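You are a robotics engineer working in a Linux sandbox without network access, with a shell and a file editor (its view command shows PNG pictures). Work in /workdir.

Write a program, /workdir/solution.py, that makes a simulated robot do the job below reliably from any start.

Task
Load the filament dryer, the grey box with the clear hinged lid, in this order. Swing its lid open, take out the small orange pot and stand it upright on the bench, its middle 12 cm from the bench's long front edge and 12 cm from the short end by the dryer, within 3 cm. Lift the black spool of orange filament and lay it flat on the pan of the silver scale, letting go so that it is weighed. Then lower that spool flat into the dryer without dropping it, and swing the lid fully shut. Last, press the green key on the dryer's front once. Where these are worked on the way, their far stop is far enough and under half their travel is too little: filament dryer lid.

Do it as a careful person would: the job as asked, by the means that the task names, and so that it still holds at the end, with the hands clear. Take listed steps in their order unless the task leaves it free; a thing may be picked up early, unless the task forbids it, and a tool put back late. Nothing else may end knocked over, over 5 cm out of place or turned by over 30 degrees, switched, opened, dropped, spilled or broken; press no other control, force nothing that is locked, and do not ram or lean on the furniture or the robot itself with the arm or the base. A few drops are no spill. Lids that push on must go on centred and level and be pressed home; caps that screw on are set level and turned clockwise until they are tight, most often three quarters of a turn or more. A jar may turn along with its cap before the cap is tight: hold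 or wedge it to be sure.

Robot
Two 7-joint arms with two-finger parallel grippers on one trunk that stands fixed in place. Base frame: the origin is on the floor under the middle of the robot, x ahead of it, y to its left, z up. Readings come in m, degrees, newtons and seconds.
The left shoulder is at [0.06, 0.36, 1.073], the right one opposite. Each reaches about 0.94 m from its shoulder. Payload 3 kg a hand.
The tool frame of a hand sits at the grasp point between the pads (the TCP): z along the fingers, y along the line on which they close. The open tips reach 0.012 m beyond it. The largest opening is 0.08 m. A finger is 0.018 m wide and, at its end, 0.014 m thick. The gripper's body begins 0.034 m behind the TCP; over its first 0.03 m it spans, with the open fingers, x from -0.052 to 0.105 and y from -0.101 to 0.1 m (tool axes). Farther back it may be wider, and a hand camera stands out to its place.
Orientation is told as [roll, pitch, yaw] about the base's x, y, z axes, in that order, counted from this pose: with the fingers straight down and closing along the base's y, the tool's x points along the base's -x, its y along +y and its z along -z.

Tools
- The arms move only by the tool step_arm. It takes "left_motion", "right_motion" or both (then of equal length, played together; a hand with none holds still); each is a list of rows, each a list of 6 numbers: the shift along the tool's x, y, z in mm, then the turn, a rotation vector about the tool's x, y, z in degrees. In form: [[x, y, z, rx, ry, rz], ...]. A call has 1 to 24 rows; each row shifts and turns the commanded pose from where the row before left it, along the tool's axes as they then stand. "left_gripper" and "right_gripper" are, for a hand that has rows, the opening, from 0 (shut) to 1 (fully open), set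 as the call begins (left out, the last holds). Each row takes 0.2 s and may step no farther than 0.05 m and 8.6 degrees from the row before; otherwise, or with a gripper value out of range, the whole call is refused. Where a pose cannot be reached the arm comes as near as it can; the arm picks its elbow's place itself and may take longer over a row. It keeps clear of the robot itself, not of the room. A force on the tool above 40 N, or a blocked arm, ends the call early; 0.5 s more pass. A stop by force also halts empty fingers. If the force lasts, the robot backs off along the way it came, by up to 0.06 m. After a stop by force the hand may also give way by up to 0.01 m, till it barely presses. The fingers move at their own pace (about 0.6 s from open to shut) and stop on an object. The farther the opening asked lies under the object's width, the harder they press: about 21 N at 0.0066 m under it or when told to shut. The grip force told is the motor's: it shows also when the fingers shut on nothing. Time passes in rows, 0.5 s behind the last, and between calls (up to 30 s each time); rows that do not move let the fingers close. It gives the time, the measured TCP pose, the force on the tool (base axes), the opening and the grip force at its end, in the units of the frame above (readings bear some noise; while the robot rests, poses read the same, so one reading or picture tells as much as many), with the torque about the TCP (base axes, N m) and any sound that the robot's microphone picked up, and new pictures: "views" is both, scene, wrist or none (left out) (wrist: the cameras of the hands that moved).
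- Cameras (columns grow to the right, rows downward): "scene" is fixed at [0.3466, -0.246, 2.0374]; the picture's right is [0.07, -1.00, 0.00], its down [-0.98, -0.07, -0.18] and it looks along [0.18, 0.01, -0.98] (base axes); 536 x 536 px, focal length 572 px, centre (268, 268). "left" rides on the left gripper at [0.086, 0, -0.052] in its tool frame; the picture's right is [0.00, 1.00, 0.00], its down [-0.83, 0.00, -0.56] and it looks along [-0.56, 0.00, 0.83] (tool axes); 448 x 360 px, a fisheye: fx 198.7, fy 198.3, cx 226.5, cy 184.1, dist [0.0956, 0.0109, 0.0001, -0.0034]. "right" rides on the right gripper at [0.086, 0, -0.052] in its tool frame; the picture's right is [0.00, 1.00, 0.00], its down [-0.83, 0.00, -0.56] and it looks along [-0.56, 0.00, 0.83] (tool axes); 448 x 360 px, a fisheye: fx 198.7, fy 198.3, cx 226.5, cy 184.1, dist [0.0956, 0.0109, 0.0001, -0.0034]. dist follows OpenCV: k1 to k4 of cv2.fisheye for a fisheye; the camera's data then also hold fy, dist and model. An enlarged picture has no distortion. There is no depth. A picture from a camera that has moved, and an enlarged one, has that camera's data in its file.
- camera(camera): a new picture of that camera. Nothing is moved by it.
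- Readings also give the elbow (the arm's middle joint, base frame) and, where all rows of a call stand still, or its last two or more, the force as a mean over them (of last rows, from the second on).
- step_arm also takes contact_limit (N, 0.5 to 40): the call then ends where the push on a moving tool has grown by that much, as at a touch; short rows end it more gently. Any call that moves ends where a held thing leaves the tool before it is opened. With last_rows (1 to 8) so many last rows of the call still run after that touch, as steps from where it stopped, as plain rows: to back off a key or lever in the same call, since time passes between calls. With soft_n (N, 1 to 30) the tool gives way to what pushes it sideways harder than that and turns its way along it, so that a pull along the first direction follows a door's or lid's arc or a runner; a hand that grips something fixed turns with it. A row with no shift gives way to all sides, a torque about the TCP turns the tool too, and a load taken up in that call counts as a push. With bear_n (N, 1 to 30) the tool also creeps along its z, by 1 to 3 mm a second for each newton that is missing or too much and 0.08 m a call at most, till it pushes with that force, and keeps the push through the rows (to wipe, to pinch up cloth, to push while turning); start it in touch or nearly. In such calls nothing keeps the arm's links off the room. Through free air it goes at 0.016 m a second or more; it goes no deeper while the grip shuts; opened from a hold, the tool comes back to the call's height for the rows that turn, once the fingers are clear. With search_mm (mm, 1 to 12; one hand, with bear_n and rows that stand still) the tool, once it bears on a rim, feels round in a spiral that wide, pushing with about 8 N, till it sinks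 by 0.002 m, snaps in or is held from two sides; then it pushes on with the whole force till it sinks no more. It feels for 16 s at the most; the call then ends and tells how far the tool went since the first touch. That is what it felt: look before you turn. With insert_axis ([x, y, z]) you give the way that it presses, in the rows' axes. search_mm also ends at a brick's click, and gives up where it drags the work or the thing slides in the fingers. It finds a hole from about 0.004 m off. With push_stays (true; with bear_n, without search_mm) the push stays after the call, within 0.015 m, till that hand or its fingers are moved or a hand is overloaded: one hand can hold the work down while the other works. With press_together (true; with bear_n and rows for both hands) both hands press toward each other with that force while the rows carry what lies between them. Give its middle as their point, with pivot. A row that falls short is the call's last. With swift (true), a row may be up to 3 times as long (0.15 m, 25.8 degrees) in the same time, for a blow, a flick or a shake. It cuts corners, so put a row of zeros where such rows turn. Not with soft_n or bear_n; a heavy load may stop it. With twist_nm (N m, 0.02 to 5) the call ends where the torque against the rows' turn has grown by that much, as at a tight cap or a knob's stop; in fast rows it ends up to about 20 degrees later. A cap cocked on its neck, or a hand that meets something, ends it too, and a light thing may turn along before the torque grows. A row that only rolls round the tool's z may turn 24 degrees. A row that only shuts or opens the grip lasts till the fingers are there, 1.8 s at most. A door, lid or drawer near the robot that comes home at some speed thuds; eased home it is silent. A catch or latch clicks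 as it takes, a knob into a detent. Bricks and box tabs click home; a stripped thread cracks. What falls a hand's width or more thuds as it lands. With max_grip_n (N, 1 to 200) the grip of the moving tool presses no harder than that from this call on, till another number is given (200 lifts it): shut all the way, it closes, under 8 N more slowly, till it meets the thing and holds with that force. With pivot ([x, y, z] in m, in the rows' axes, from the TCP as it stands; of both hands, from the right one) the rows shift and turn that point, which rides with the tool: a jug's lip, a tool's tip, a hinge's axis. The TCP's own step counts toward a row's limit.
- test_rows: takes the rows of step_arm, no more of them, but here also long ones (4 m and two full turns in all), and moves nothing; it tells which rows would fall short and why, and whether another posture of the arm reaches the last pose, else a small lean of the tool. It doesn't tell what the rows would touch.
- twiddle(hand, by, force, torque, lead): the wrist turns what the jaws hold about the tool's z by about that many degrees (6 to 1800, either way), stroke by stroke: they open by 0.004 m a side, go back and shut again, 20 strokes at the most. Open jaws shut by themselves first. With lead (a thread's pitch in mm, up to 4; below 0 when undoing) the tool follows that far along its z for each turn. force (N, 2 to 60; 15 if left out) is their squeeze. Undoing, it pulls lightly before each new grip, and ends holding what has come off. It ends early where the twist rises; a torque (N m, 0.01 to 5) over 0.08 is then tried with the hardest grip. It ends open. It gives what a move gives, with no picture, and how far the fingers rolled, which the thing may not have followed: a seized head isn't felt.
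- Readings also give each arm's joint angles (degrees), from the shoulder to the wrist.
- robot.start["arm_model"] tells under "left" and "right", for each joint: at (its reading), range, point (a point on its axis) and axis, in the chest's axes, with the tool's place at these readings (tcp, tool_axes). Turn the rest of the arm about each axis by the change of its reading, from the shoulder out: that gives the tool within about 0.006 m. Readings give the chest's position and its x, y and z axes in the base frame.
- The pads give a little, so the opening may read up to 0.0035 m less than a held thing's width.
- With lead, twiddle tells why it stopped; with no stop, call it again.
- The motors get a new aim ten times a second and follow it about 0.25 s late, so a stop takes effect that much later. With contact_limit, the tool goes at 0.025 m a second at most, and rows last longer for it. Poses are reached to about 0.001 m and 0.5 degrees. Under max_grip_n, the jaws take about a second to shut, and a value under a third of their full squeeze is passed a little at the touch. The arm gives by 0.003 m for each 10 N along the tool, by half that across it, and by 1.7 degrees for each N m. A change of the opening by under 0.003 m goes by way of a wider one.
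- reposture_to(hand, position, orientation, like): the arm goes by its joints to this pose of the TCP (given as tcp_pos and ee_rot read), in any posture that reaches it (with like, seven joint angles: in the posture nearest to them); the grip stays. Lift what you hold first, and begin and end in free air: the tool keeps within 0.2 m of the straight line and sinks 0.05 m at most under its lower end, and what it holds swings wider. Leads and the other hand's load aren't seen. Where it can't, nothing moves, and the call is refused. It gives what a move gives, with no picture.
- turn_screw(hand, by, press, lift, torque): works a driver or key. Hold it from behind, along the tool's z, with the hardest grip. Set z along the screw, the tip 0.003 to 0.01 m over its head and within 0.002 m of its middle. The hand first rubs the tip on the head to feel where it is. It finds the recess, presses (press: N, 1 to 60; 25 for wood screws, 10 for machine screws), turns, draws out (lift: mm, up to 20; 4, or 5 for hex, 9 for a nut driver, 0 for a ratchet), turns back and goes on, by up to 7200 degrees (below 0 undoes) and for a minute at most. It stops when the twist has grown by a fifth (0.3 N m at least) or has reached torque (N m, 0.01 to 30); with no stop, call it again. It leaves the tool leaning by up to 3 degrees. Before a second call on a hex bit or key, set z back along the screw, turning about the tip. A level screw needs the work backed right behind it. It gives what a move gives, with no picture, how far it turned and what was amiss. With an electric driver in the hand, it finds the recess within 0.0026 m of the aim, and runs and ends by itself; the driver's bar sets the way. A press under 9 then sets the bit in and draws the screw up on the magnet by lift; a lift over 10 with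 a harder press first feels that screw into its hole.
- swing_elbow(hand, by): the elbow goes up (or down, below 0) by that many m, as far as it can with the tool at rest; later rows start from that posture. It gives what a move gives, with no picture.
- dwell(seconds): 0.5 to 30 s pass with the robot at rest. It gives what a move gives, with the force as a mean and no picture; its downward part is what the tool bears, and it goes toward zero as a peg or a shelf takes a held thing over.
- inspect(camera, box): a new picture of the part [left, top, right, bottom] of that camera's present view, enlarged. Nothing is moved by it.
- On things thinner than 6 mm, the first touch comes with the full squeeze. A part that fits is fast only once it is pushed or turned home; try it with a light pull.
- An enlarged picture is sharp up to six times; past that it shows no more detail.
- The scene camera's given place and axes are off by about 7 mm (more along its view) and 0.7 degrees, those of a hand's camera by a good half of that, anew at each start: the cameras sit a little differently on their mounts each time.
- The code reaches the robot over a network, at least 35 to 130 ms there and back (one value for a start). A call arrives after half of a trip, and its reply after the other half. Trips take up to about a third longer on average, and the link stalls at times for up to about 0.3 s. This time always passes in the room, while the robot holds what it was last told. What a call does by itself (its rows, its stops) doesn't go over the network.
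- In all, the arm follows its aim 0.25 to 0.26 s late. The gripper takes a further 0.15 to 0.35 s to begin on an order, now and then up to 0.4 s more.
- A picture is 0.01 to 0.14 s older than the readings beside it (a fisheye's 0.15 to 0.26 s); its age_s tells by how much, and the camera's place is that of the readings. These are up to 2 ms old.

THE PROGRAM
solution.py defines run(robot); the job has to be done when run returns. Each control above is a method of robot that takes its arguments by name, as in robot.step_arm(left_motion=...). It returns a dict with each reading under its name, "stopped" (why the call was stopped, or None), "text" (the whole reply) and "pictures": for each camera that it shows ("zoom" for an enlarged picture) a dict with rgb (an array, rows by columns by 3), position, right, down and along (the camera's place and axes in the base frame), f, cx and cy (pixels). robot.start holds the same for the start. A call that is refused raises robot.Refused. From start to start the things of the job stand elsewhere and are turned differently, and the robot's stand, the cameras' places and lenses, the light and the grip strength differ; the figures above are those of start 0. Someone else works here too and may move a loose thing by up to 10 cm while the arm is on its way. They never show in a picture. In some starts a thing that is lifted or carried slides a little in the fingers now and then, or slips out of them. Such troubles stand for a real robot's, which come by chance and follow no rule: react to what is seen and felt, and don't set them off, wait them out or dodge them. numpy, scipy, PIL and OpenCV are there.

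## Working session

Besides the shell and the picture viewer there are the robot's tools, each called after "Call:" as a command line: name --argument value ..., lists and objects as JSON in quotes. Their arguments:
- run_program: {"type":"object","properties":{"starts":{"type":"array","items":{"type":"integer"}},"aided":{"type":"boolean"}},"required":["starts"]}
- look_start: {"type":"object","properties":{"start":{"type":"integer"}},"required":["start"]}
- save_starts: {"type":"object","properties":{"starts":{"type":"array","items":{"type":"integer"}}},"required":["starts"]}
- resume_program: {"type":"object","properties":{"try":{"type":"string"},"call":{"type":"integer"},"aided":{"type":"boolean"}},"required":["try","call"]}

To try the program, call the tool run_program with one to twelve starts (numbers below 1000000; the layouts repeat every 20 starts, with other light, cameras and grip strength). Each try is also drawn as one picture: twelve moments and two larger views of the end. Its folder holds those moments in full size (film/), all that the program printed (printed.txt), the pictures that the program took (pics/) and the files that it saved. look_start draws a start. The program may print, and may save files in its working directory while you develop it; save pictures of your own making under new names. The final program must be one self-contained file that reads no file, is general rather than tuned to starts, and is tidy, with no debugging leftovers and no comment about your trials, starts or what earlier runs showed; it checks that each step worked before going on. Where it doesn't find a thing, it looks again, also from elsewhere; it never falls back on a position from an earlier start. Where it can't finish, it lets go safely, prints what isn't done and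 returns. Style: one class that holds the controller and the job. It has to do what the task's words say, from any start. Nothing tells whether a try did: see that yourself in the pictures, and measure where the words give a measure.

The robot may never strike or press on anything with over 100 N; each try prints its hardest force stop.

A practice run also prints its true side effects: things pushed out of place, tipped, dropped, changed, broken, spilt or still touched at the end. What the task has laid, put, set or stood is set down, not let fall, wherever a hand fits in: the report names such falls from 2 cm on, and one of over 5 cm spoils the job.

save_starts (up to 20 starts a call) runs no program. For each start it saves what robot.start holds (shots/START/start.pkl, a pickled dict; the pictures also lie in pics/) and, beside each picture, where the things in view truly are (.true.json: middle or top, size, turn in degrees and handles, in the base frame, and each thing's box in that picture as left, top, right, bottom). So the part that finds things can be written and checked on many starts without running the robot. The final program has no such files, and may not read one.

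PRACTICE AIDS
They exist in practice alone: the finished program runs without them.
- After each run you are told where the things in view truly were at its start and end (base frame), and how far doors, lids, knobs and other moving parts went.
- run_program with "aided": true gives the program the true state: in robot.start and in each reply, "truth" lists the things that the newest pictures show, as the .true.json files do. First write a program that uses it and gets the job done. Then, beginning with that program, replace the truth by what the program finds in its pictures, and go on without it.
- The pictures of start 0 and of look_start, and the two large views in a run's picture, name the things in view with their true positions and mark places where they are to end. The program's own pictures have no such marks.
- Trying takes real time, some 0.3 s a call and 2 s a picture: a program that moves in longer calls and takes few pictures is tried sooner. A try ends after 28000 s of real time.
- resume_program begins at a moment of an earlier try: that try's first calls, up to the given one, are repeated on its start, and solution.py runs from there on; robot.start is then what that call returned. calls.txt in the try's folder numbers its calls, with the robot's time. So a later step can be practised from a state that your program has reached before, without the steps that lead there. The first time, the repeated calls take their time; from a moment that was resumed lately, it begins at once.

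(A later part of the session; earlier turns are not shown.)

View /workdir/runs/034_start0/film.png

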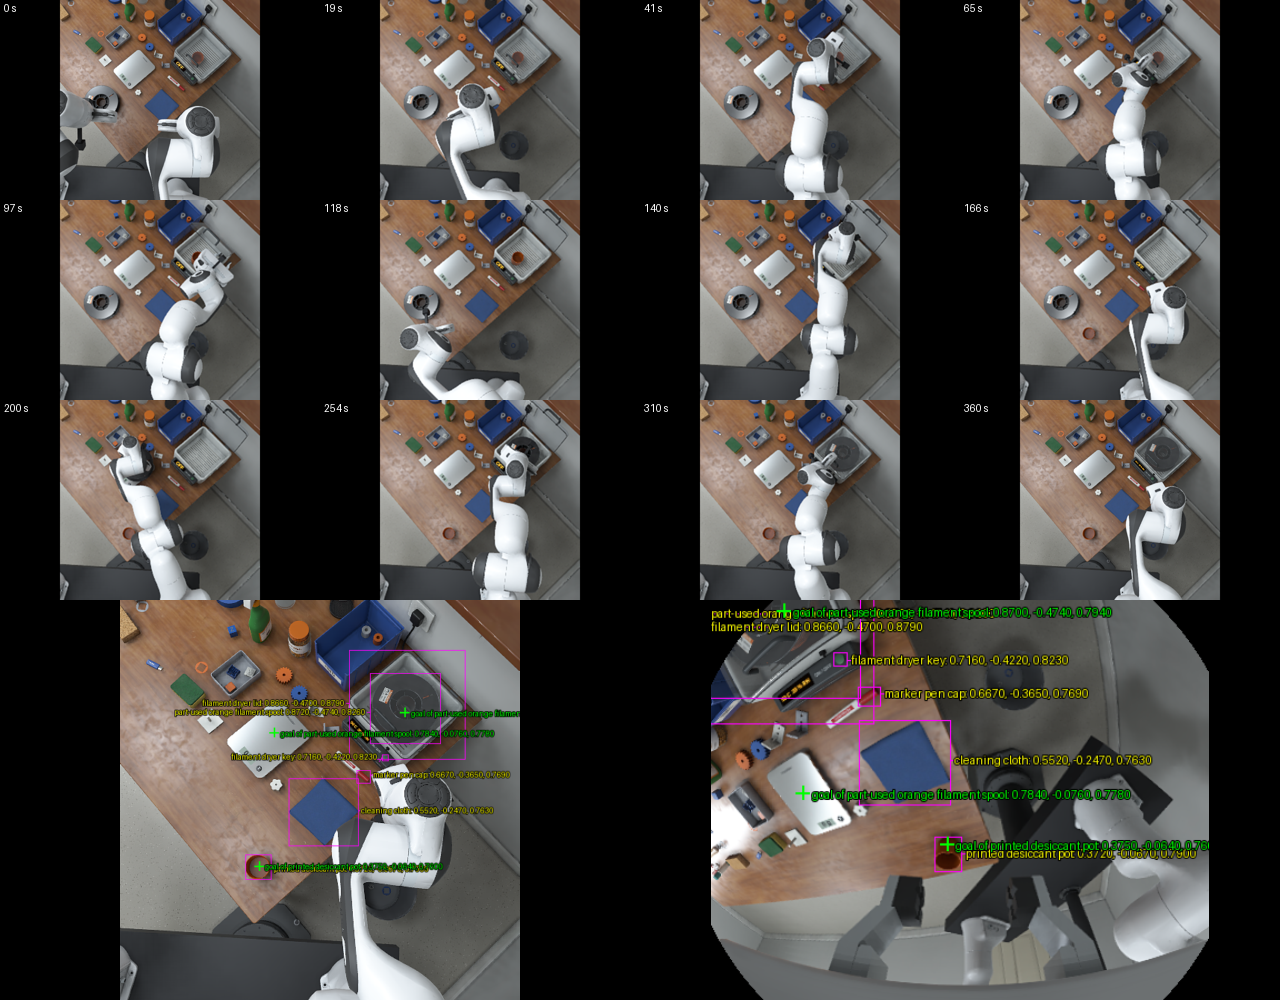

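```bash
cd /workdir; ls; wc -l src/*; cat src/a_head.py src/a_see.py
```

```text
__pycache__
dev
old
pics
runs
shots
solution.py
src
start0
   98 src/a_head.py
  204 src/a_see.py
  171 src/b_ctrl.py
  132 src/c_find.py
  310 src/d_job.py
   36 src/z_log.py
  951 total
"""Load the filament dryer: open it, take the pot out, weigh the spool, put it in, shut it, switch it on."""
import itertools
import re
from collections import namedtuple

import cv2
import numpy as np
from scipy.ndimage import gaussian_filter1d
from scipy.optimize import least_squares
from scipy.spatial.transform import Rotation

X, Y, UP = np.eye(3)
FINGERS_DOWN = np.diag([-1.0, 1.0, -1.0])

# The robot.
FULL_OPENING = 0.08
TIP = 0.012                                   # fingertips beyond the TCP
WRIST_REACH, WRIST_BACK, WRIST_SIDE = 0.719, 0.207, 0.088
ELBOW_UP = [0, -25, 0, 131, 0, 73, -120]      # a relaxed posture
CAMERA_AT = np.array([0.086, 0.0, -0.052])    # hand camera in the tool frame
CAMERA_SLANT = 20.0                           # between the fingers and the middle of the zoom box
ZOOM_BOX = [106, 16, 346, 256]                # the part of a hand's picture above its fingers
GRIPPER_BODY = np.array(                      # points on its knuckles, palm, camera and wrist
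    [[x, y, -0.02] for x in (-0.01, 0.01) for y in (-0.045, 0.045)]
    + [[x, y, -0.034] for x in (-0.025, 0.025) for y in np.linspace(-0.102, 0.102, 13)]
    + [[x, y, z] for x in (-0.052, 0.06, 0.08, 0.1, 0.118) for y in (-0.025, 0.025) for z in (-0.043, -0.085)]
    + [[x, y, z] for x in (-0.05, 0.05) for y in (-0.05, 0.05) for z in (-0.15, -0.27)])

# The dryer. Its frame lies on the bench under the middle of the well: x along the
# hinge to the left, y to the front. The lid's frame lies on the hinge, turning with it.
HINGE = np.array([0.0, -0.128, 0.106])
WELL_FLOOR, WELL_RIM, WELL_HALF = 0.034, 0.106, 0.112
PANEL = 0.0583
DISPLAY = np.array([0.0409, 0.146, PANEL])
KEY = np.array([-0.072, 0.146, 0.0656])
LID_SKIRT = -0.1235                           # x of the lid's right-hand skirt
LID_UPRIGHT = 84.0                            # here the hinge's friction holds the lid
HOOK_OPENING = 0.06                           # one finger under the handle, one before the box
ABOVE_HANDLE, BEFORE_HANDLE = (0, 0.26, 0.06, -45), (0, 0.242, 0.019, -45)
KEY_OPENING = 0.04

# The other things. Their frames lie under their middles.
HEIGHT = {"pot": 0.06, "spool": 0.065}
SPREAD = {"pot": 0.0355, "spool": 0.025}      # the opening at which the fingers' backs hold it from inside
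HOLD_DEPTH = {"pot": 0.003, "spool": 0.002}   # of the TCP under its top
CARRY_HEIGHT = 0.06                           # over the odds and ends on the bench
POT_FROM_EDGES = 0.12
PAN_HEIGHT = 0.018

ATTEMPTS = 5


# ---------------------------------------------------------------------- geometry
# A frame or pose is a pair: its origin and a matrix with its axes as columns.

def unit(vector):
    return np.asarray(vector, float) / np.linalg.norm(vector)


def turn(axis, degrees):
    return Rotation.from_rotvec(unit(axis) * np.radians(degrees)).as_matrix()


def heading(degrees):
    return turn(UP, degrees) @ X


def bearing(vector):
    return np.degrees(np.arctan2(vector[1], vector[0]))


def level(vector):
    return np.array([vector[0], vector[1], 0.0])


def within(frame, point):
    return (point - frame[0]) @ frame[1]


def point_of(frame, point):
    return frame[0] + frame[1] @ point


def shifted(pose, shift):
    return pose[0] + shift, pose[1]


def tool_axes(fingers, camera_side):
    """Axes of a tool whose fingers point one way, with its camera toward the other."""
    z = unit(fingers)
    x = unit(camera_side - z * (camera_side @ z))
    return np.column_stack([x, np.cross(z, x), z])


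def between(keys, counts):
    """Evenly spaced steps through a list of tuples."""
    keys = np.array(keys, float)
    return [keys[0]] + [a + (b - a) * (i + 1) / n for a, b, n in zip(keys, keys[1:], counts) for i in range(n)]


# ---------------------------------------------------------------------- outlines
# An outline has a row for each point: its place, the outward and the lengthwise
# direction of the edge there, and what kind of edge it is.

DARK_OUTSIDE, STEP, LIGHT_OUTSIDE = -1, 0, 1


def stroke(start, end, outward, kind, spacing=0.003):
    way = np.subtract(end, start)
    points = np.linspace(start, end, max(6, int(np.linalg.norm(way) / spacing)))
    return np.array([[*point, *unit(outward), *unit(way), kind] for point in points])


def rounded_box(centre, half_x, half_y, radius, kind):
    radial = np.array([heading(angle) for angle in np.arange(0.5, 361, 1)])
    dense = centre + radius * radial + np.sign(radial) * [half_x - radius, half_y - radius, 0]
    lengths = np.r_[0, np.cumsum(np.linalg.norm(np.diff(dense, axis=0), axis=1))]
    even = np.linspace(0, lengths[-1], max(16, int(lengths[-1] / 0.003)), endpoint=False)
    points = np.column_stack([np.interp(even, lengths, column) for column in dense.T])
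    ways = map(unit, np.roll(points, -1, 0) - np.roll(points, 1, 0))
    return np.array([[*point, *np.cross(way, UP), *way, kind] for point, way in zip(points, ways)])


def circle(centre, radius, kind):
    return rounded_box(centre, radius, radius, radius, kind)


FINGERTIPS = np.vstack([part for s in (-1, 1) for part in (
    stroke([0.00875, s * 0.0487, -0.0043], [0.00875, s * 0.0487, 0.01], s * Y, LIGHT_OUTSIDE, 0.001),
    stroke([0.00675, s * 0.0487, -0.0063], [-0.00675, s * 0.0487, -0.0063], s * Y - UP, LIGHT_OUTSIDE, 0.001))])
GASKET = np.vstack([rounded_box(0.128 * Y, 0.122, 0.122, 0.018, DARK_OUTSIDE),
                    rounded_box(0.128 * Y, 0.1256, 0.1256, 0.022, LIGHT_OUTSIDE)])
GASKET = GASKET[GASKET[:, 1] > 0.04]
CONTROLS = np.vstack([stroke([-0.09, 0.165, PANEL], [0.09, 0.165, PANEL], Y, STEP),
                      *(stroke([s * 0.099, 0.135, PANEL], [s * 0.099, 0.16, PANEL], s * X, STEP) for s in (-1, 1)),
                      rounded_box(DISPLAY, 0.0447, 0.0114, 0.001, LIGHT_OUTSIDE),
                      circle(KEY, 0.0087, STEP)])
SHUT_DRYER = np.vstack([CONTROLS, rounded_box(0.105 * UP, 0.123, 0.123, 0.02, DARK_OUTSIDE)])
OPEN_DRYER = np.vstack([CONTROLS, rounded_box(0.102 * UP, 0.125, 0.125, 0.022, STEP)])
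SCALE = np.vstack([rounded_box([0, 0.018, PAN_HEIGHT], 0.0842, 0.109, 0.019, STEP),
                   rounded_box([0, 0.105, PAN_HEIGHT], 0.03, 0.012, 0.002, STEP),
                   circle([-0.056, 0.105, PAN_HEIGHT], 0.009, STEP)])
SPOOL = np.vstack([circle(HEIGHT["spool"] * UP, radius, kind)
                   for radius, kind in ((0.0995, STEP), (0.047, LIGHT_OUTSIDE), (0.03, DARK_OUTSIDE))])
POT = circle(HEIGHT["pot"] * UP, 0.033, STEP)
CORNER = np.vstack([stroke(0.02 * X, 0.45 * X, -Y, STEP, 0.005), stroke(0.02 * Y, 0.45 * Y, -X, STEP, 0.005)])

# How a thing is looked for: its outlines, the point of it to look at and from how far, whether it has a front,
# how far its height may be off, and the share of an outline that must be seen.
Search = namedtuple("Search", "outlines middle distance has_front rise share")
SEARCHES = {
    "dryer": Search([SHUT_DRYER, OPEN_DRYER], [0, 0.03, 0.09], 0.31, True, 0, 0.65),
    "scale": Search([SCALE], [0, 0.02, PAN_HEIGHT], 0.3, True, 0, 0.55),
    "spool": Search([SPOOL], [0, 0, 0.065], 0.26, False, 0.02, 0.5),
    "pot": Search([POT], [0, 0, 0.05], 0.25, False, 0, 0.75),
    "bench corner": Search([CORNER], [0.1, 0.1, 0], 0.36, True, 0, 0.3),
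}


# ---------------------------------------------------------------------- pictures

Fit = namedtuple("Fit", "frame share camera_turn")


def shades(view, points):
    """The colours, on a log scale, in which a view shows a table of points; NaN out of its sight."""
    x, y, z = np.moveaxis((points - view["position"]) @ view["axes"], -1, 0)
    if view.get("model") == "fisheye":
        radius = np.hypot(x, y) + 1e-9
        angle = np.arctan2(radius, z)
        scale = np.where(angle < 1.1, angle * np.polyval([*view["dist"][::-1], 1], angle ** 2), 9) / radius
    else:
        scale = 1 / np.maximum(z, 1e-3)
    columns = view["cx"] - 0.5 + view["f"] * scale * x
    rows = view["cy"] - 0.5 + view.get("fy", view["f"]) * scale * y
    colours = cv2.remap(view["rgb"].astype("f"), columns.astype("f"), rows.astype("f"),
                        cv2.INTER_CUBIC, borderValue=(np.nan,) * 3)
    return np.log(np.maximum(colours, 0) + 20)


def placed(outline, frame):
    """Points, outward and lengthwise directions of an outline in the base frame."""
    points, outward, lengthwise = (outline[:, k:k + 3] @ frame[1].T for k in (0, 3, 6))
    return points + frame[0], outward, lengthwise


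def edge_map(views, centre, count, cell):
    """The edges that the views show on a level plane, as complex numbers of twice their direction."""
    ticks = np.arange(-2 * count, 2 * count + 1) * cell / 2
    points = centre + ticks[None, :, None] * X + ticks[:, None, None] * Y
    total, weights = 0, 1e-9
    for view in views:
        smooth = cv2.GaussianBlur(shades(view, points), (7, 7), 1.6)[::2, ::2]
        slope_y, slope_x = np.gradient(smooth, axis=(0, 1))
        edges = ((slope_x + 1j * slope_y) ** 2).mean(-1)
        weight = np.isfinite(edges) / ((points[::2, ::2] - view["position"]) ** 2).sum(-1)
        edges = np.nan_to_num(edges)
        total, weights = total + weight * edges / (abs(edges) + 0.04 ** 2), weights + weight
    return total / (weights + 0.2 * weights.max())


def search(views, outline, near, reach, yaws, cell):
    """The level frame within reach of a place at which the outline lies best on the views' edges."""
    def pair(field):
        return np.dstack([field.real, field.imag]).astype("f")

    half, span = int(np.hypot(*outline[:, :2].T).max() / cell) + 1, int(reach / cell)
    heights = outline[:, 2].round(3)
    maps = {z: pair(edge_map(views, near + z * UP, half + span, cell)) for z in np.unique(heights)}
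    results = []
    for yaw in yaws:
        points, outward, _ = placed(outline, (half * cell, turn(UP, yaw)))
        scores = 0
        for z, edges in maps.items():
            pattern, chosen = np.zeros((2 * half + 1,) * 2, complex), heights == z
            columns, rows = np.round(points[chosen, :2].T / cell).astype(int)
            np.add.at(pattern, (rows, columns), (outward[chosen] @ [1, 1j, 0]) ** 2)
            scores = scores + cv2.matchTemplate(edges, pair(pattern), cv2.TM_CCORR)
        _, score, _, (column, row) = cv2.minMaxLoc(scores)
        results.append((score, column - span, row - span, yaw))
    _, column, row, yaw = max(results)
    return near + [column * cell, row * cell, 0], turn(UP, yaw)


def contrast(change, kind):
    """How much a change of colour, going outward, looks like an edge of that kind."""
    return np.nan_to_num(np.where(kind == STEP, np.sqrt((change ** 2).mean(-1)), kind * change.mean(-1)))


def best_of(view, outline, frames):
    """Which of many frames puts the outline on edges of the right kind."""
    origins, axes = (np.array(part) for part in zip(*frames))
    inner, outer = (shades(view, origins[:, None] + (outline[:, :3] + offset * outline[:, 3:6]) @ axes.swapaxes(1, 2))
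                    for offset in (-0.0015, 0.0015))
    return frames[contrast(outer - inner, outline[:, 9]).clip(-0.3, 0.3).sum(1).argmax()]


def nearest_edges(view, outline, frame, span):
    """For each outline point, the normal of the plane of sight through the edge near it, and its clearness."""
    points, outward, lengthwise = placed(outline, frame)
    pixel = np.median(np.linalg.norm(points - view["position"], axis=1)) / view["f"]
    span = max(span, 1.5 * pixel)
    count = int(2.5 * span / pixel) + 10
    offsets = np.arange(-count, count + 1) * pixel / 2.5
    profiles = shades(view, points[:, None] + offsets[:, None] * outward[:, None])
    strength = contrast(gaussian_filter1d(profiles, 2.3, axis=1, order=1) * 5.8, outline[:, 9:])
    peaks = (strength >= np.roll(strength, 1, 1)) & (strength > np.roll(strength, -1, 1)) & (abs(offsets) < span)
    best = np.where(peaks, strength * (1 - 0.5 * (offsets / span) ** 2), -1).argmax(1).clip(1, 2 * count - 1)
    each = np.arange(len(points))
    before, peak, after = (strength[each, best + k] for k in (-1, 0, 1))
    found = offsets[best] + pixel / 5 * np.clip((before - after) / (before - 2 * peak + after - 1e-9), -1, 1)
    normals = np.cross(points + found[:, None] * outward - view["position"], lengthwise)
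    return normals / np.linalg.norm(normals, axis=1)[:, None], np.clip(peak * peaks[each, best] / 0.15, 0, 1)


def fit(views, outline, frames, freedom, spans=(0.003, 0.002, 0.0015)):
    """From a rough frame for each view, find the one that lays the outline on their edges.

    freedom says how far, in m and radians, the frame may shift along and turn about its own axes, and the
    camera about the tool's. Gives the frame, the share of the outline that is seen, and the camera's turn."""
    frame, freedom = frames[0], np.r_[freedom, np.zeros(9 - len(freedom))]

    def moved(change, view=None):
        shift, twist, lean = np.reshape(change * freedom, (3, 3))
        origin, axes = frame[0] + frame[1] @ shift, frame[1] @ Rotation.from_rotvec(twist).as_matrix()
        if view is None:
            return origin, axes
        tcp, tool = view["tool"]
        back = Rotation.from_rotvec(tool @ -lean).as_matrix()
        return tcp + back @ (origin - tcp), back @ axes

    def gaps(change):
        return np.array([((placed(outline, moved(change, view))[0] - view["position"]) * normal).sum(1)
                         for view, normal in zip(views, normals)])

    change = np.zeros(9)
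    for span in spans:
        normals, clearness = zip(*(nearest_edges(view, outline, seen, span) for view, seen in zip(views, frames)))
        for tightness in (2, 3, 5):
            weights = np.sqrt(clearness / (1 + (gaps(change) * tightness / span) ** 2))
            change = least_squares(lambda c: np.r_[(weights * gaps(c)).ravel(), 0.001 * c], change, method="lm").x
        frames = [moved(change, view) for view in views]
    return Fit(moved(change), (clearness * (abs(gaps(change)) < 0.001)).mean(1).max(), (change * freedom)[6:])


def locate(view, outline, near, yaws, rise):
    """The level frame of a thing that stands near a place, and how much of its outline is seen there."""
    origin, axes = search([view], outline, near, 0.14, yaws, 0.003)
    turning, ticks = len(yaws) > 1, np.arange(-0.009, 0.01, 0.0015)
    twists = [turn(UP, twist) @ axes for twist in ((-1.2, 0, 1.2) if turning else (0,))]
    results = []
    for shift in np.arange(-rise, rise + 0.001, 0.004):
        middle = origin + shift * unit(view["position"] - origin)
        frames = [(middle + x * X + y * Y, twist) for x, y, twist in itertools.product(ticks, ticks, twists)]
        results.append(fit([view], outline, [best_of(view, outline, frames)], [0.1, 0.1, 5 * rise, 0, 0, turning]))
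    return max(results, key=lambda result: result.share)


def bench_height(views):
    """The height of the level plane on which the views agree best."""
    return max(np.arange(0.6, 0.96, 0.006),
               key=lambda z: np.mean(abs(edge_map(views, np.array([0.7, 0, z]), 50, 0.008)) ** 2)) - 0.006
```

```bash
cd /workdir; cat src/b_ctrl.py src/c_find.py
```

```text
class DryerLoader:
    def __init__(self, robot):
        self.robot = robot
        self.now = robot.start
        self.aim = {hand: self.pose(hand) for hand in ("left", "right")}
        self.shoulder = {hand: np.add(robot.start["chest position"], model["point"][1])
                         for hand, model in robot.start["arm_model"].items()}
        self.camera_at = dict.fromkeys(self.aim, CAMERA_AT)
        self.camera_turn = dict.fromkeys(self.aim, np.zeros(3))
        self.parked = set()
        self.frames = {}
        self.bench_z = self.lid_angle = self.idle_display = None
        self.lid_posture = ELBOW_UP
        self.key_clicked = False

    # ------------------------------------------------------------------ moving

    def pose(self, hand):
        axes = Rotation.from_euler("xyz", self.now[hand + "_ee_rot"], degrees=True).as_matrix()
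        return np.array(self.now[hand + "_tcp_pos"], float), axes @ FINGERS_DOWN

    def opening(self, hand):
        return self.now[hand + "_opening"]

    def spare_reach(self, hand, position, axes):
        """How much farther the arm could stretch at this pose."""
        offset = position - WRIST_BACK * axes[:, 2] - self.shoulder[hand]
        along = offset @ axes[:, 2]
        across = np.linalg.norm(offset - along * axes[:, 2])
        return WRIST_REACH - np.hypot(along, across - WRIST_SIDE)

    @staticmethod
    def steps(start, poses, stride, spin):
        """The poses that lead from start through the given ones in short steps."""
        result = []
        for position, axes in poses:
            shift = position - start[0]
            twist = Rotation.from_matrix(start[1].T @ axes).as_rotvec()
            n = int(np.ceil(max(np.linalg.norm(shift) / stride, np.degrees(np.linalg.norm(twist)) / spin, 1)))
            result += [(start[0] + shift * i / n, start[1] @ Rotation.from_rotvec(twist * i / n).as_matrix())
                       for i in range(1, n + 1)]
            start = position, axes
        return result

    def play(self, hand, steps, **options):
        """Run a list of steps. Tells how many of them were left undone."""
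        self.parked.discard(hand)
        for first in range(0, len(steps), 24):
            part = steps[first:first + 24]
            rows = [np.r_[within(a, b[0]) * 1000, Rotation.from_matrix(a[1].T @ b[1]).as_rotvec(degrees=True)].tolist()
                    for a, b in zip([self.aim[hand]] + part, part)]
            self.now = self.robot.step_arm(**{hand + "_motion": rows}, **options)
            if self.now["stopped"] or "out of reach" in self.now["text"]:
                self.aim[hand] = self.nearest_step(hand, part)
                row = re.search(r"row (\d+)", self.now["stopped"] or "")
                return len(steps) - first - (int(row[1]) - 1 if row else 0)
            self.aim[hand] = part[-1]
        return 0

    def nearest_step(self, hand, steps):
        """Where the commanded pose lies after a call that ended early."""
        position, axes = self.pose(hand)
        if "row's line" not in self.now["text"]:
            return position, axes
        fine = self.steps(self.aim[hand], steps, 0.0005, 0.2)
        return min(fine, key=lambda step: np.linalg.norm(step[0] - position) + 0.05 * np.linalg.norm(step[1] - axes))

    def try_move(self, hand, *poses, stride=0.04, spin=7.0, opening=None, rest=0, **options):
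        """Move through the poses and rest for some rows. Tells whether the hand got there."""
        steps = self.steps(self.aim[hand], poses, stride, spin)
        if opening is not None:
            options[hand + "_gripper"] = opening / FULL_OPENING
        return not self.play(hand, steps + steps[-1:] * rest, **options)

    def move(self, hand, *poses, **options):
        if not self.try_move(hand, *poses, **options):
            raise RuntimeError(f"the {hand} hand was stopped ({self.now['stopped'] or 'out of reach'})")

    def feel_along(self, hand, poses):
        """Follow poses in touch with something, going on after a brief catch. Tells how many were not reached."""
        steps = self.steps(self.aim[hand], poses, 0.04, 7.0)
        for _ in range(8):
            undone = self.play(hand, steps, contact_limit=9)
            if not undone or np.linalg.norm(self.now[hand + "_ft_force"]) > 6:
                break
            steps = steps[-undone:]
        return min(undone, len(poses))

    def settle(self, hand):
        """In free air, take out what is left between the measured and the wanted pose."""
        wanted = self.aim[hand]
        for _ in range(3):
            measured = self.pose(hand)
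            if np.linalg.norm(measured[0] - wanted[0]) < 0.0008:
                break
            self.aim[hand] = measured
            self.move(hand, wanted, rest=1)

    def set_fingers(self, hand, opening, force=200):
        self.try_move(hand, self.aim[hand], opening=opening, rest=3, max_grip_n=force)
        return self.opening(hand)

    def back_off(self, hand, distance):
        self.move(hand, shifted(self.aim[hand], -distance * self.aim[hand][1][:, 2]), stride=0.02, rest=2)

    def reposture(self, hand, pose, like):
        orientation = Rotation.from_matrix(pose[1] @ FINGERS_DOWN).as_euler("xyz", degrees=True)
        self.now = self.robot.reposture_to(hand=hand, position=pose[0].tolist(),
                                           orientation=orientation.tolist(), like=list(like))
        self.aim[hand] = self.pose(hand)

    def upright_axes(self, hand, position, roll):
        """Fingers down; at roll 0 the camera is on the shoulder's side, at 180 on the far side."""
        side = 1 if hand == "right" else -1
        return turn(UP, bearing(position - self.shoulder[hand]) + side * roll) @ FINGERS_DOWN

    def wrist_roll(self, hand, pose):
        quaternion = Rotation.from_matrix(pose[1] @ self.upright_axes(hand, pose[0], 0).T).as_quat()
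        roll = 2 * np.degrees(np.arctan2(quaternion[2], quaternion[3])) * (1 if hand == "right" else -1)
        return (roll + 110) % 360 - 110

    def leaning_pose(self, hand, position, roll, lean):
        """The fingers lean away from the shoulder by so many degrees."""
        outward = level(position - self.shoulder[hand])
        return position, turn(np.cross(outward, UP), lean) @ self.upright_axes(hand, position, roll)

    def swing_round(self, hand, start, end):
        """Poses from start to end that roll the wrist the way its joint allows."""
        rolls = [self.wrist_roll(hand, pose) for pose in (start, end)]
        leans = [Rotation.from_matrix(pose[1] @ self.upright_axes(hand, pose[0], roll).T).as_rotvec()
                 for pose, roll in zip((start, end), rolls)]
        n = int(np.ceil(max(abs(rolls[1] - rolls[0]) / 14, np.linalg.norm(end[0] - start[0]) / 0.08, 1)))
        poses = []
        for t in np.linspace(0, 1, n + 1):
            position, roll, lean = ((1 - t) * a + t * b for a, b in ((start[0], end[0]), rolls, leans))
            poses.append((position, Rotation.from_rotvec(lean).as_matrix() @ self.upright_axes(hand, position, roll)))
        return poses

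    def aloft(self, hand, pose):
        """The pose raised above all that stands on the bench and drawn away from the dryer's lid."""
        rise = max(0.0, self.bench_z + 0.22 - pose[0][2])
        pose = shifted(pose, rise * (UP + 0.3 * unit(level(self.shoulder[hand] - pose[0]))))
        if "dryer" in self.frames:
            x, y, _ = within(self.frames["dryer"], pose[0])
            if abs(x) < 0.2 and y < 0.07:
                pose = shifted(pose, (0.07 - y) * self.frames["dryer"][1][:, 1])
        return pose

    def glide(self, hand, pose, **options):
        way = self.swing_round(hand, self.aloft(hand, self.aim[hand]), self.aloft(hand, pose))
        self.move(hand, *way, pose, **options)

    def park(self, hand):
        if hand in self.parked:
            return
        side = np.sign(self.shoulder[hand][1])
        pose = self.leaning_pose(hand, self.shoulder[hand] + [0.42, 0.04 * side, 0.08], 120, 0)
        self.glide(hand, pose)
        if abs(self.now[hand + "_joint angles"][2]) > 30:
            self.reposture(hand, pose, ELBOW_UP)
        self.parked.add(hand)

    def travel(self, hand, pose, opening=FULL_OPENING):
        """Bring an empty hand to a pose, the other one out of its way and its own shoulder not wound up."""
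        self.park("left" if hand == "right" else "right")
        self.glide(hand, pose, opening=opening, rest=2, max_grip_n=200)
        if abs(self.now[hand + "_joint angles"][2]) > 80:
            self.park(hand)
            self.glide(hand, pose, rest=2)

    # ------------------------------------------------------------------ looking

    def view(self, hand, picture):
        tool = self.pose(hand)
        mend = Rotation.from_rotvec(tool[1] @ self.camera_turn[hand]).as_matrix()
        return {**picture, "tool": tool, "position": tool[0] + mend @ tool[1] @ self.camera_at[hand],
                "axes": mend @ np.column_stack([picture[axis] for axis in ("right", "down", "along")])}

    def snap(self, hand):
        return self.view(hand, self.robot.camera(camera=hand)["pictures"][hand])

    def zoom(self, hand):
        return self.view(hand, self.robot.inspect(camera=hand, box=ZOOM_BOX)["pictures"]["zoom"])

    def calibrated(self, hand, picture):
        """The view of a picture, after telling from the open fingers in it where the camera really sits."""
        view = self.view(hand, picture)
        tool, ticks = view["tool"], np.arange(-0.018, 0.019, 0.0015)
        frames = [shifted(tool, view["axes"] @ shift) for shift in itertools.product(ticks, ticks, 1.5 * ticks)]
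        seen = fit([view], FINGERTIPS, [best_of(view, FINGERTIPS, frames)], [0.1] * 3, (0.002, 0.001))
        if seen.share > 0.75:
            self.camera_at[hand] = self.camera_at[hand] - within(tool, seen.frame[0])
        return self.view(hand, picture)

    def survey(self):
        """Wide views of the bench from both hands."""
        views = []
        for hand, place, roll, lean in (("left", [0.5, -0.14, 0.08], 70, 10), ("right", [0.4, 0.14, 0.15], 10, 0),
                                        ("right", [0.6, 0.12, 0.08], 150, 30)):
            self.travel(hand, self.leaning_pose(hand, self.shoulder[hand] + place, roll, lean))
            views.append(self.calibrated(hand, self.snap(hand)))
        return views

    def spot(self, name, views):
        """Note where in wide views a thing seems to be."""
        near, reach = np.array([0.65, 0, self.bench_z]), 0.6
        yaws = np.arange(0, 360, 4) if SEARCHES[name].has_front else [0]
        if name == "bench corner":
            near, reach = self.on_dryer(0.55 * Y), 0.5
            yaws = bearing(self.frames["dryer"][1][:, 0]) + np.add.outer([-90, 180], np.arange(-20, 21, 2)).ravel()
        elif name == "pot":
            near, reach = self.ground(self.frames[name][0]), 0.22
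        self.frames[name] = search(views, SEARCHES[name].outlines[0], near, reach, yaws, 0.004)

    def in_well(self, position):
        return max(abs(within(self.frames["dryer"], position)[:2])) < WELL_HALF

    def ground(self, position):
        """The point of the well's floor, the scale's pan or the bench that lies under a position."""
        on_pan = (abs(within(self.frames["scale"], position)[:2]) < 0.09).all()
        return level(position) + UP * (self.bench_z + (WELL_FLOOR if self.in_well(position) else on_pan * PAN_HEIGHT))

    def recognise(self, name, view, rise=0):
        """Whether the view shows the thing near its noted place. If so, its place is noted anew."""
        how, (origin, axes) = SEARCHES[name], self.frames[name]
        yaws = bearing(axes[:, 0]) + np.arange(-30, 31, 3) if how.has_front else [0]
        near = self.ground(origin) if name in HEIGHT else level(origin) + self.bench_z * UP
        fits = [locate(view, outline, near, yaws, how.rise + rise) for outline in how.outlines]
        for seen in fits: self.log(name, view, seen.frame, seen.share)
        seen = max(fits, key=lambda result: result.share)
        if seen.share >= how.share:
            self.frames[name] = seen.frame
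        return seen.share >= how.share

    def look_pose(self, hand, target, distance, roll):
        outward = level(target - self.shoulder[hand])
        slant = np.interp(np.linalg.norm(outward), [0.45, 0.85], [-18, 18]) + np.interp(roll, [60, 155], [18, 0])
        wanted = turn(np.cross(outward, UP), slant) @ -UP
        axes = self.upright_axes(hand, target, roll)
        sight = axes @ turn(Y, -CAMERA_SLANT) @ UP
        axes = turn(np.cross(sight, wanted), np.degrees(np.arccos(sight @ wanted))) @ axes
        return target - distance * wanted - axes @ CAMERA_AT, axes

    def find(self, name, rolls=(155, 110), rise=0):
        """Look closely at a thing: where it was noted, then from another side, then where a new survey shows it."""
        how = SEARCHES[name]
        for surveyed in (False, True):
            if surveyed:
                self.spot(name, self.survey())
            for roll, farther in zip(rolls, (0, 0.04)):
                target = point_of(self.frames[name], how.middle)
                hand = "left" if name == "spool" and target[1] > 0.03 else "right"
                self.travel(hand, self.look_pose(hand, target, how.distance + farther, roll))
                view = self.zoom(hand)
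                if self.recognise(name, view, rise):
                    return view
        raise RuntimeError(f"the {name} was not found")

    def measure_dryer(self):
        """Two looks at the shut dryer from different sides tell the bench's height and how the camera is turned."""
        views, frames = [], []
        for rolls, rise in (((155, 135), 0.02), ((70, 85), 0)):
            views.append(self.find("dryer", rolls, rise))
            frames.append(self.frames["dryer"])
            self.bench_z = frames[0][0][2]
        both = fit(views, SHUT_DRYER, frames, [0.1, 0.1, 0.1, 0, 0, 1] + [0.0015] * 3)
        self.log("dryer*", views[-1], both.frame, both.share)
        self.log("turn", None, np.degrees(both.camera_turn).round(2).tolist(), 0)
        if np.linalg.norm(frames[0][0] - frames[1][0]) > 0.012 or both.share < 0.7:
            raise RuntimeError("the two looks at the dryer disagree")
        self.frames["dryer"], self.bench_z = both.frame, both.frame[0][2]
        self.camera_turn["right"] = both.camera_turn

    def seen_lid_angle(self, view, angles):
        """The angle, near one of these, at which the view shows the lid's gasket, and the share of it that is seen."""
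        seen = fit([view], GASKET, [best_of(view, GASKET, [self.lid_frame(angle) for angle in angles])], [0, 0, 0, 1])
        angle = np.degrees(np.arctan2(*seen.frame[1][2, 1:]))
        self.log("lid", view, angle, seen.share)
        return angle, seen.share

    def find_lid(self):
        """Find the dryer and how far its lid is open."""
        self.find("dryer")
        for roll in (90, 60):
            self.travel("right", self.look_pose("right", self.on_dryer([0, -0.01, 0.17]), 0.34, roll))
            view = self.snap("right")
            for angles in (np.arange(30, 115, 0.5), np.arange(0, 30, 0.5)):
                self.lid_angle, share = self.seen_lid_angle(view, angles)
                if share > 0.4:
                    return self.lid_angle
        raise RuntimeError("the lid was not found")

    def look_round(self):
        views = [self.calibrated(hand, self.robot.start["pictures"][hand]) for hand in self.aim]
        self.bench_z = bench_height(views)
        views += self.survey()
        self.bench_z = bench_height(views)
        for name in ("dryer", "scale", "spool", "bench corner"):
            self.spot(name, views)
        self.measure_dryer()
        self.frames["pot"] = self.on_dryer(WELL_FLOOR * UP), np.eye(3)
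```

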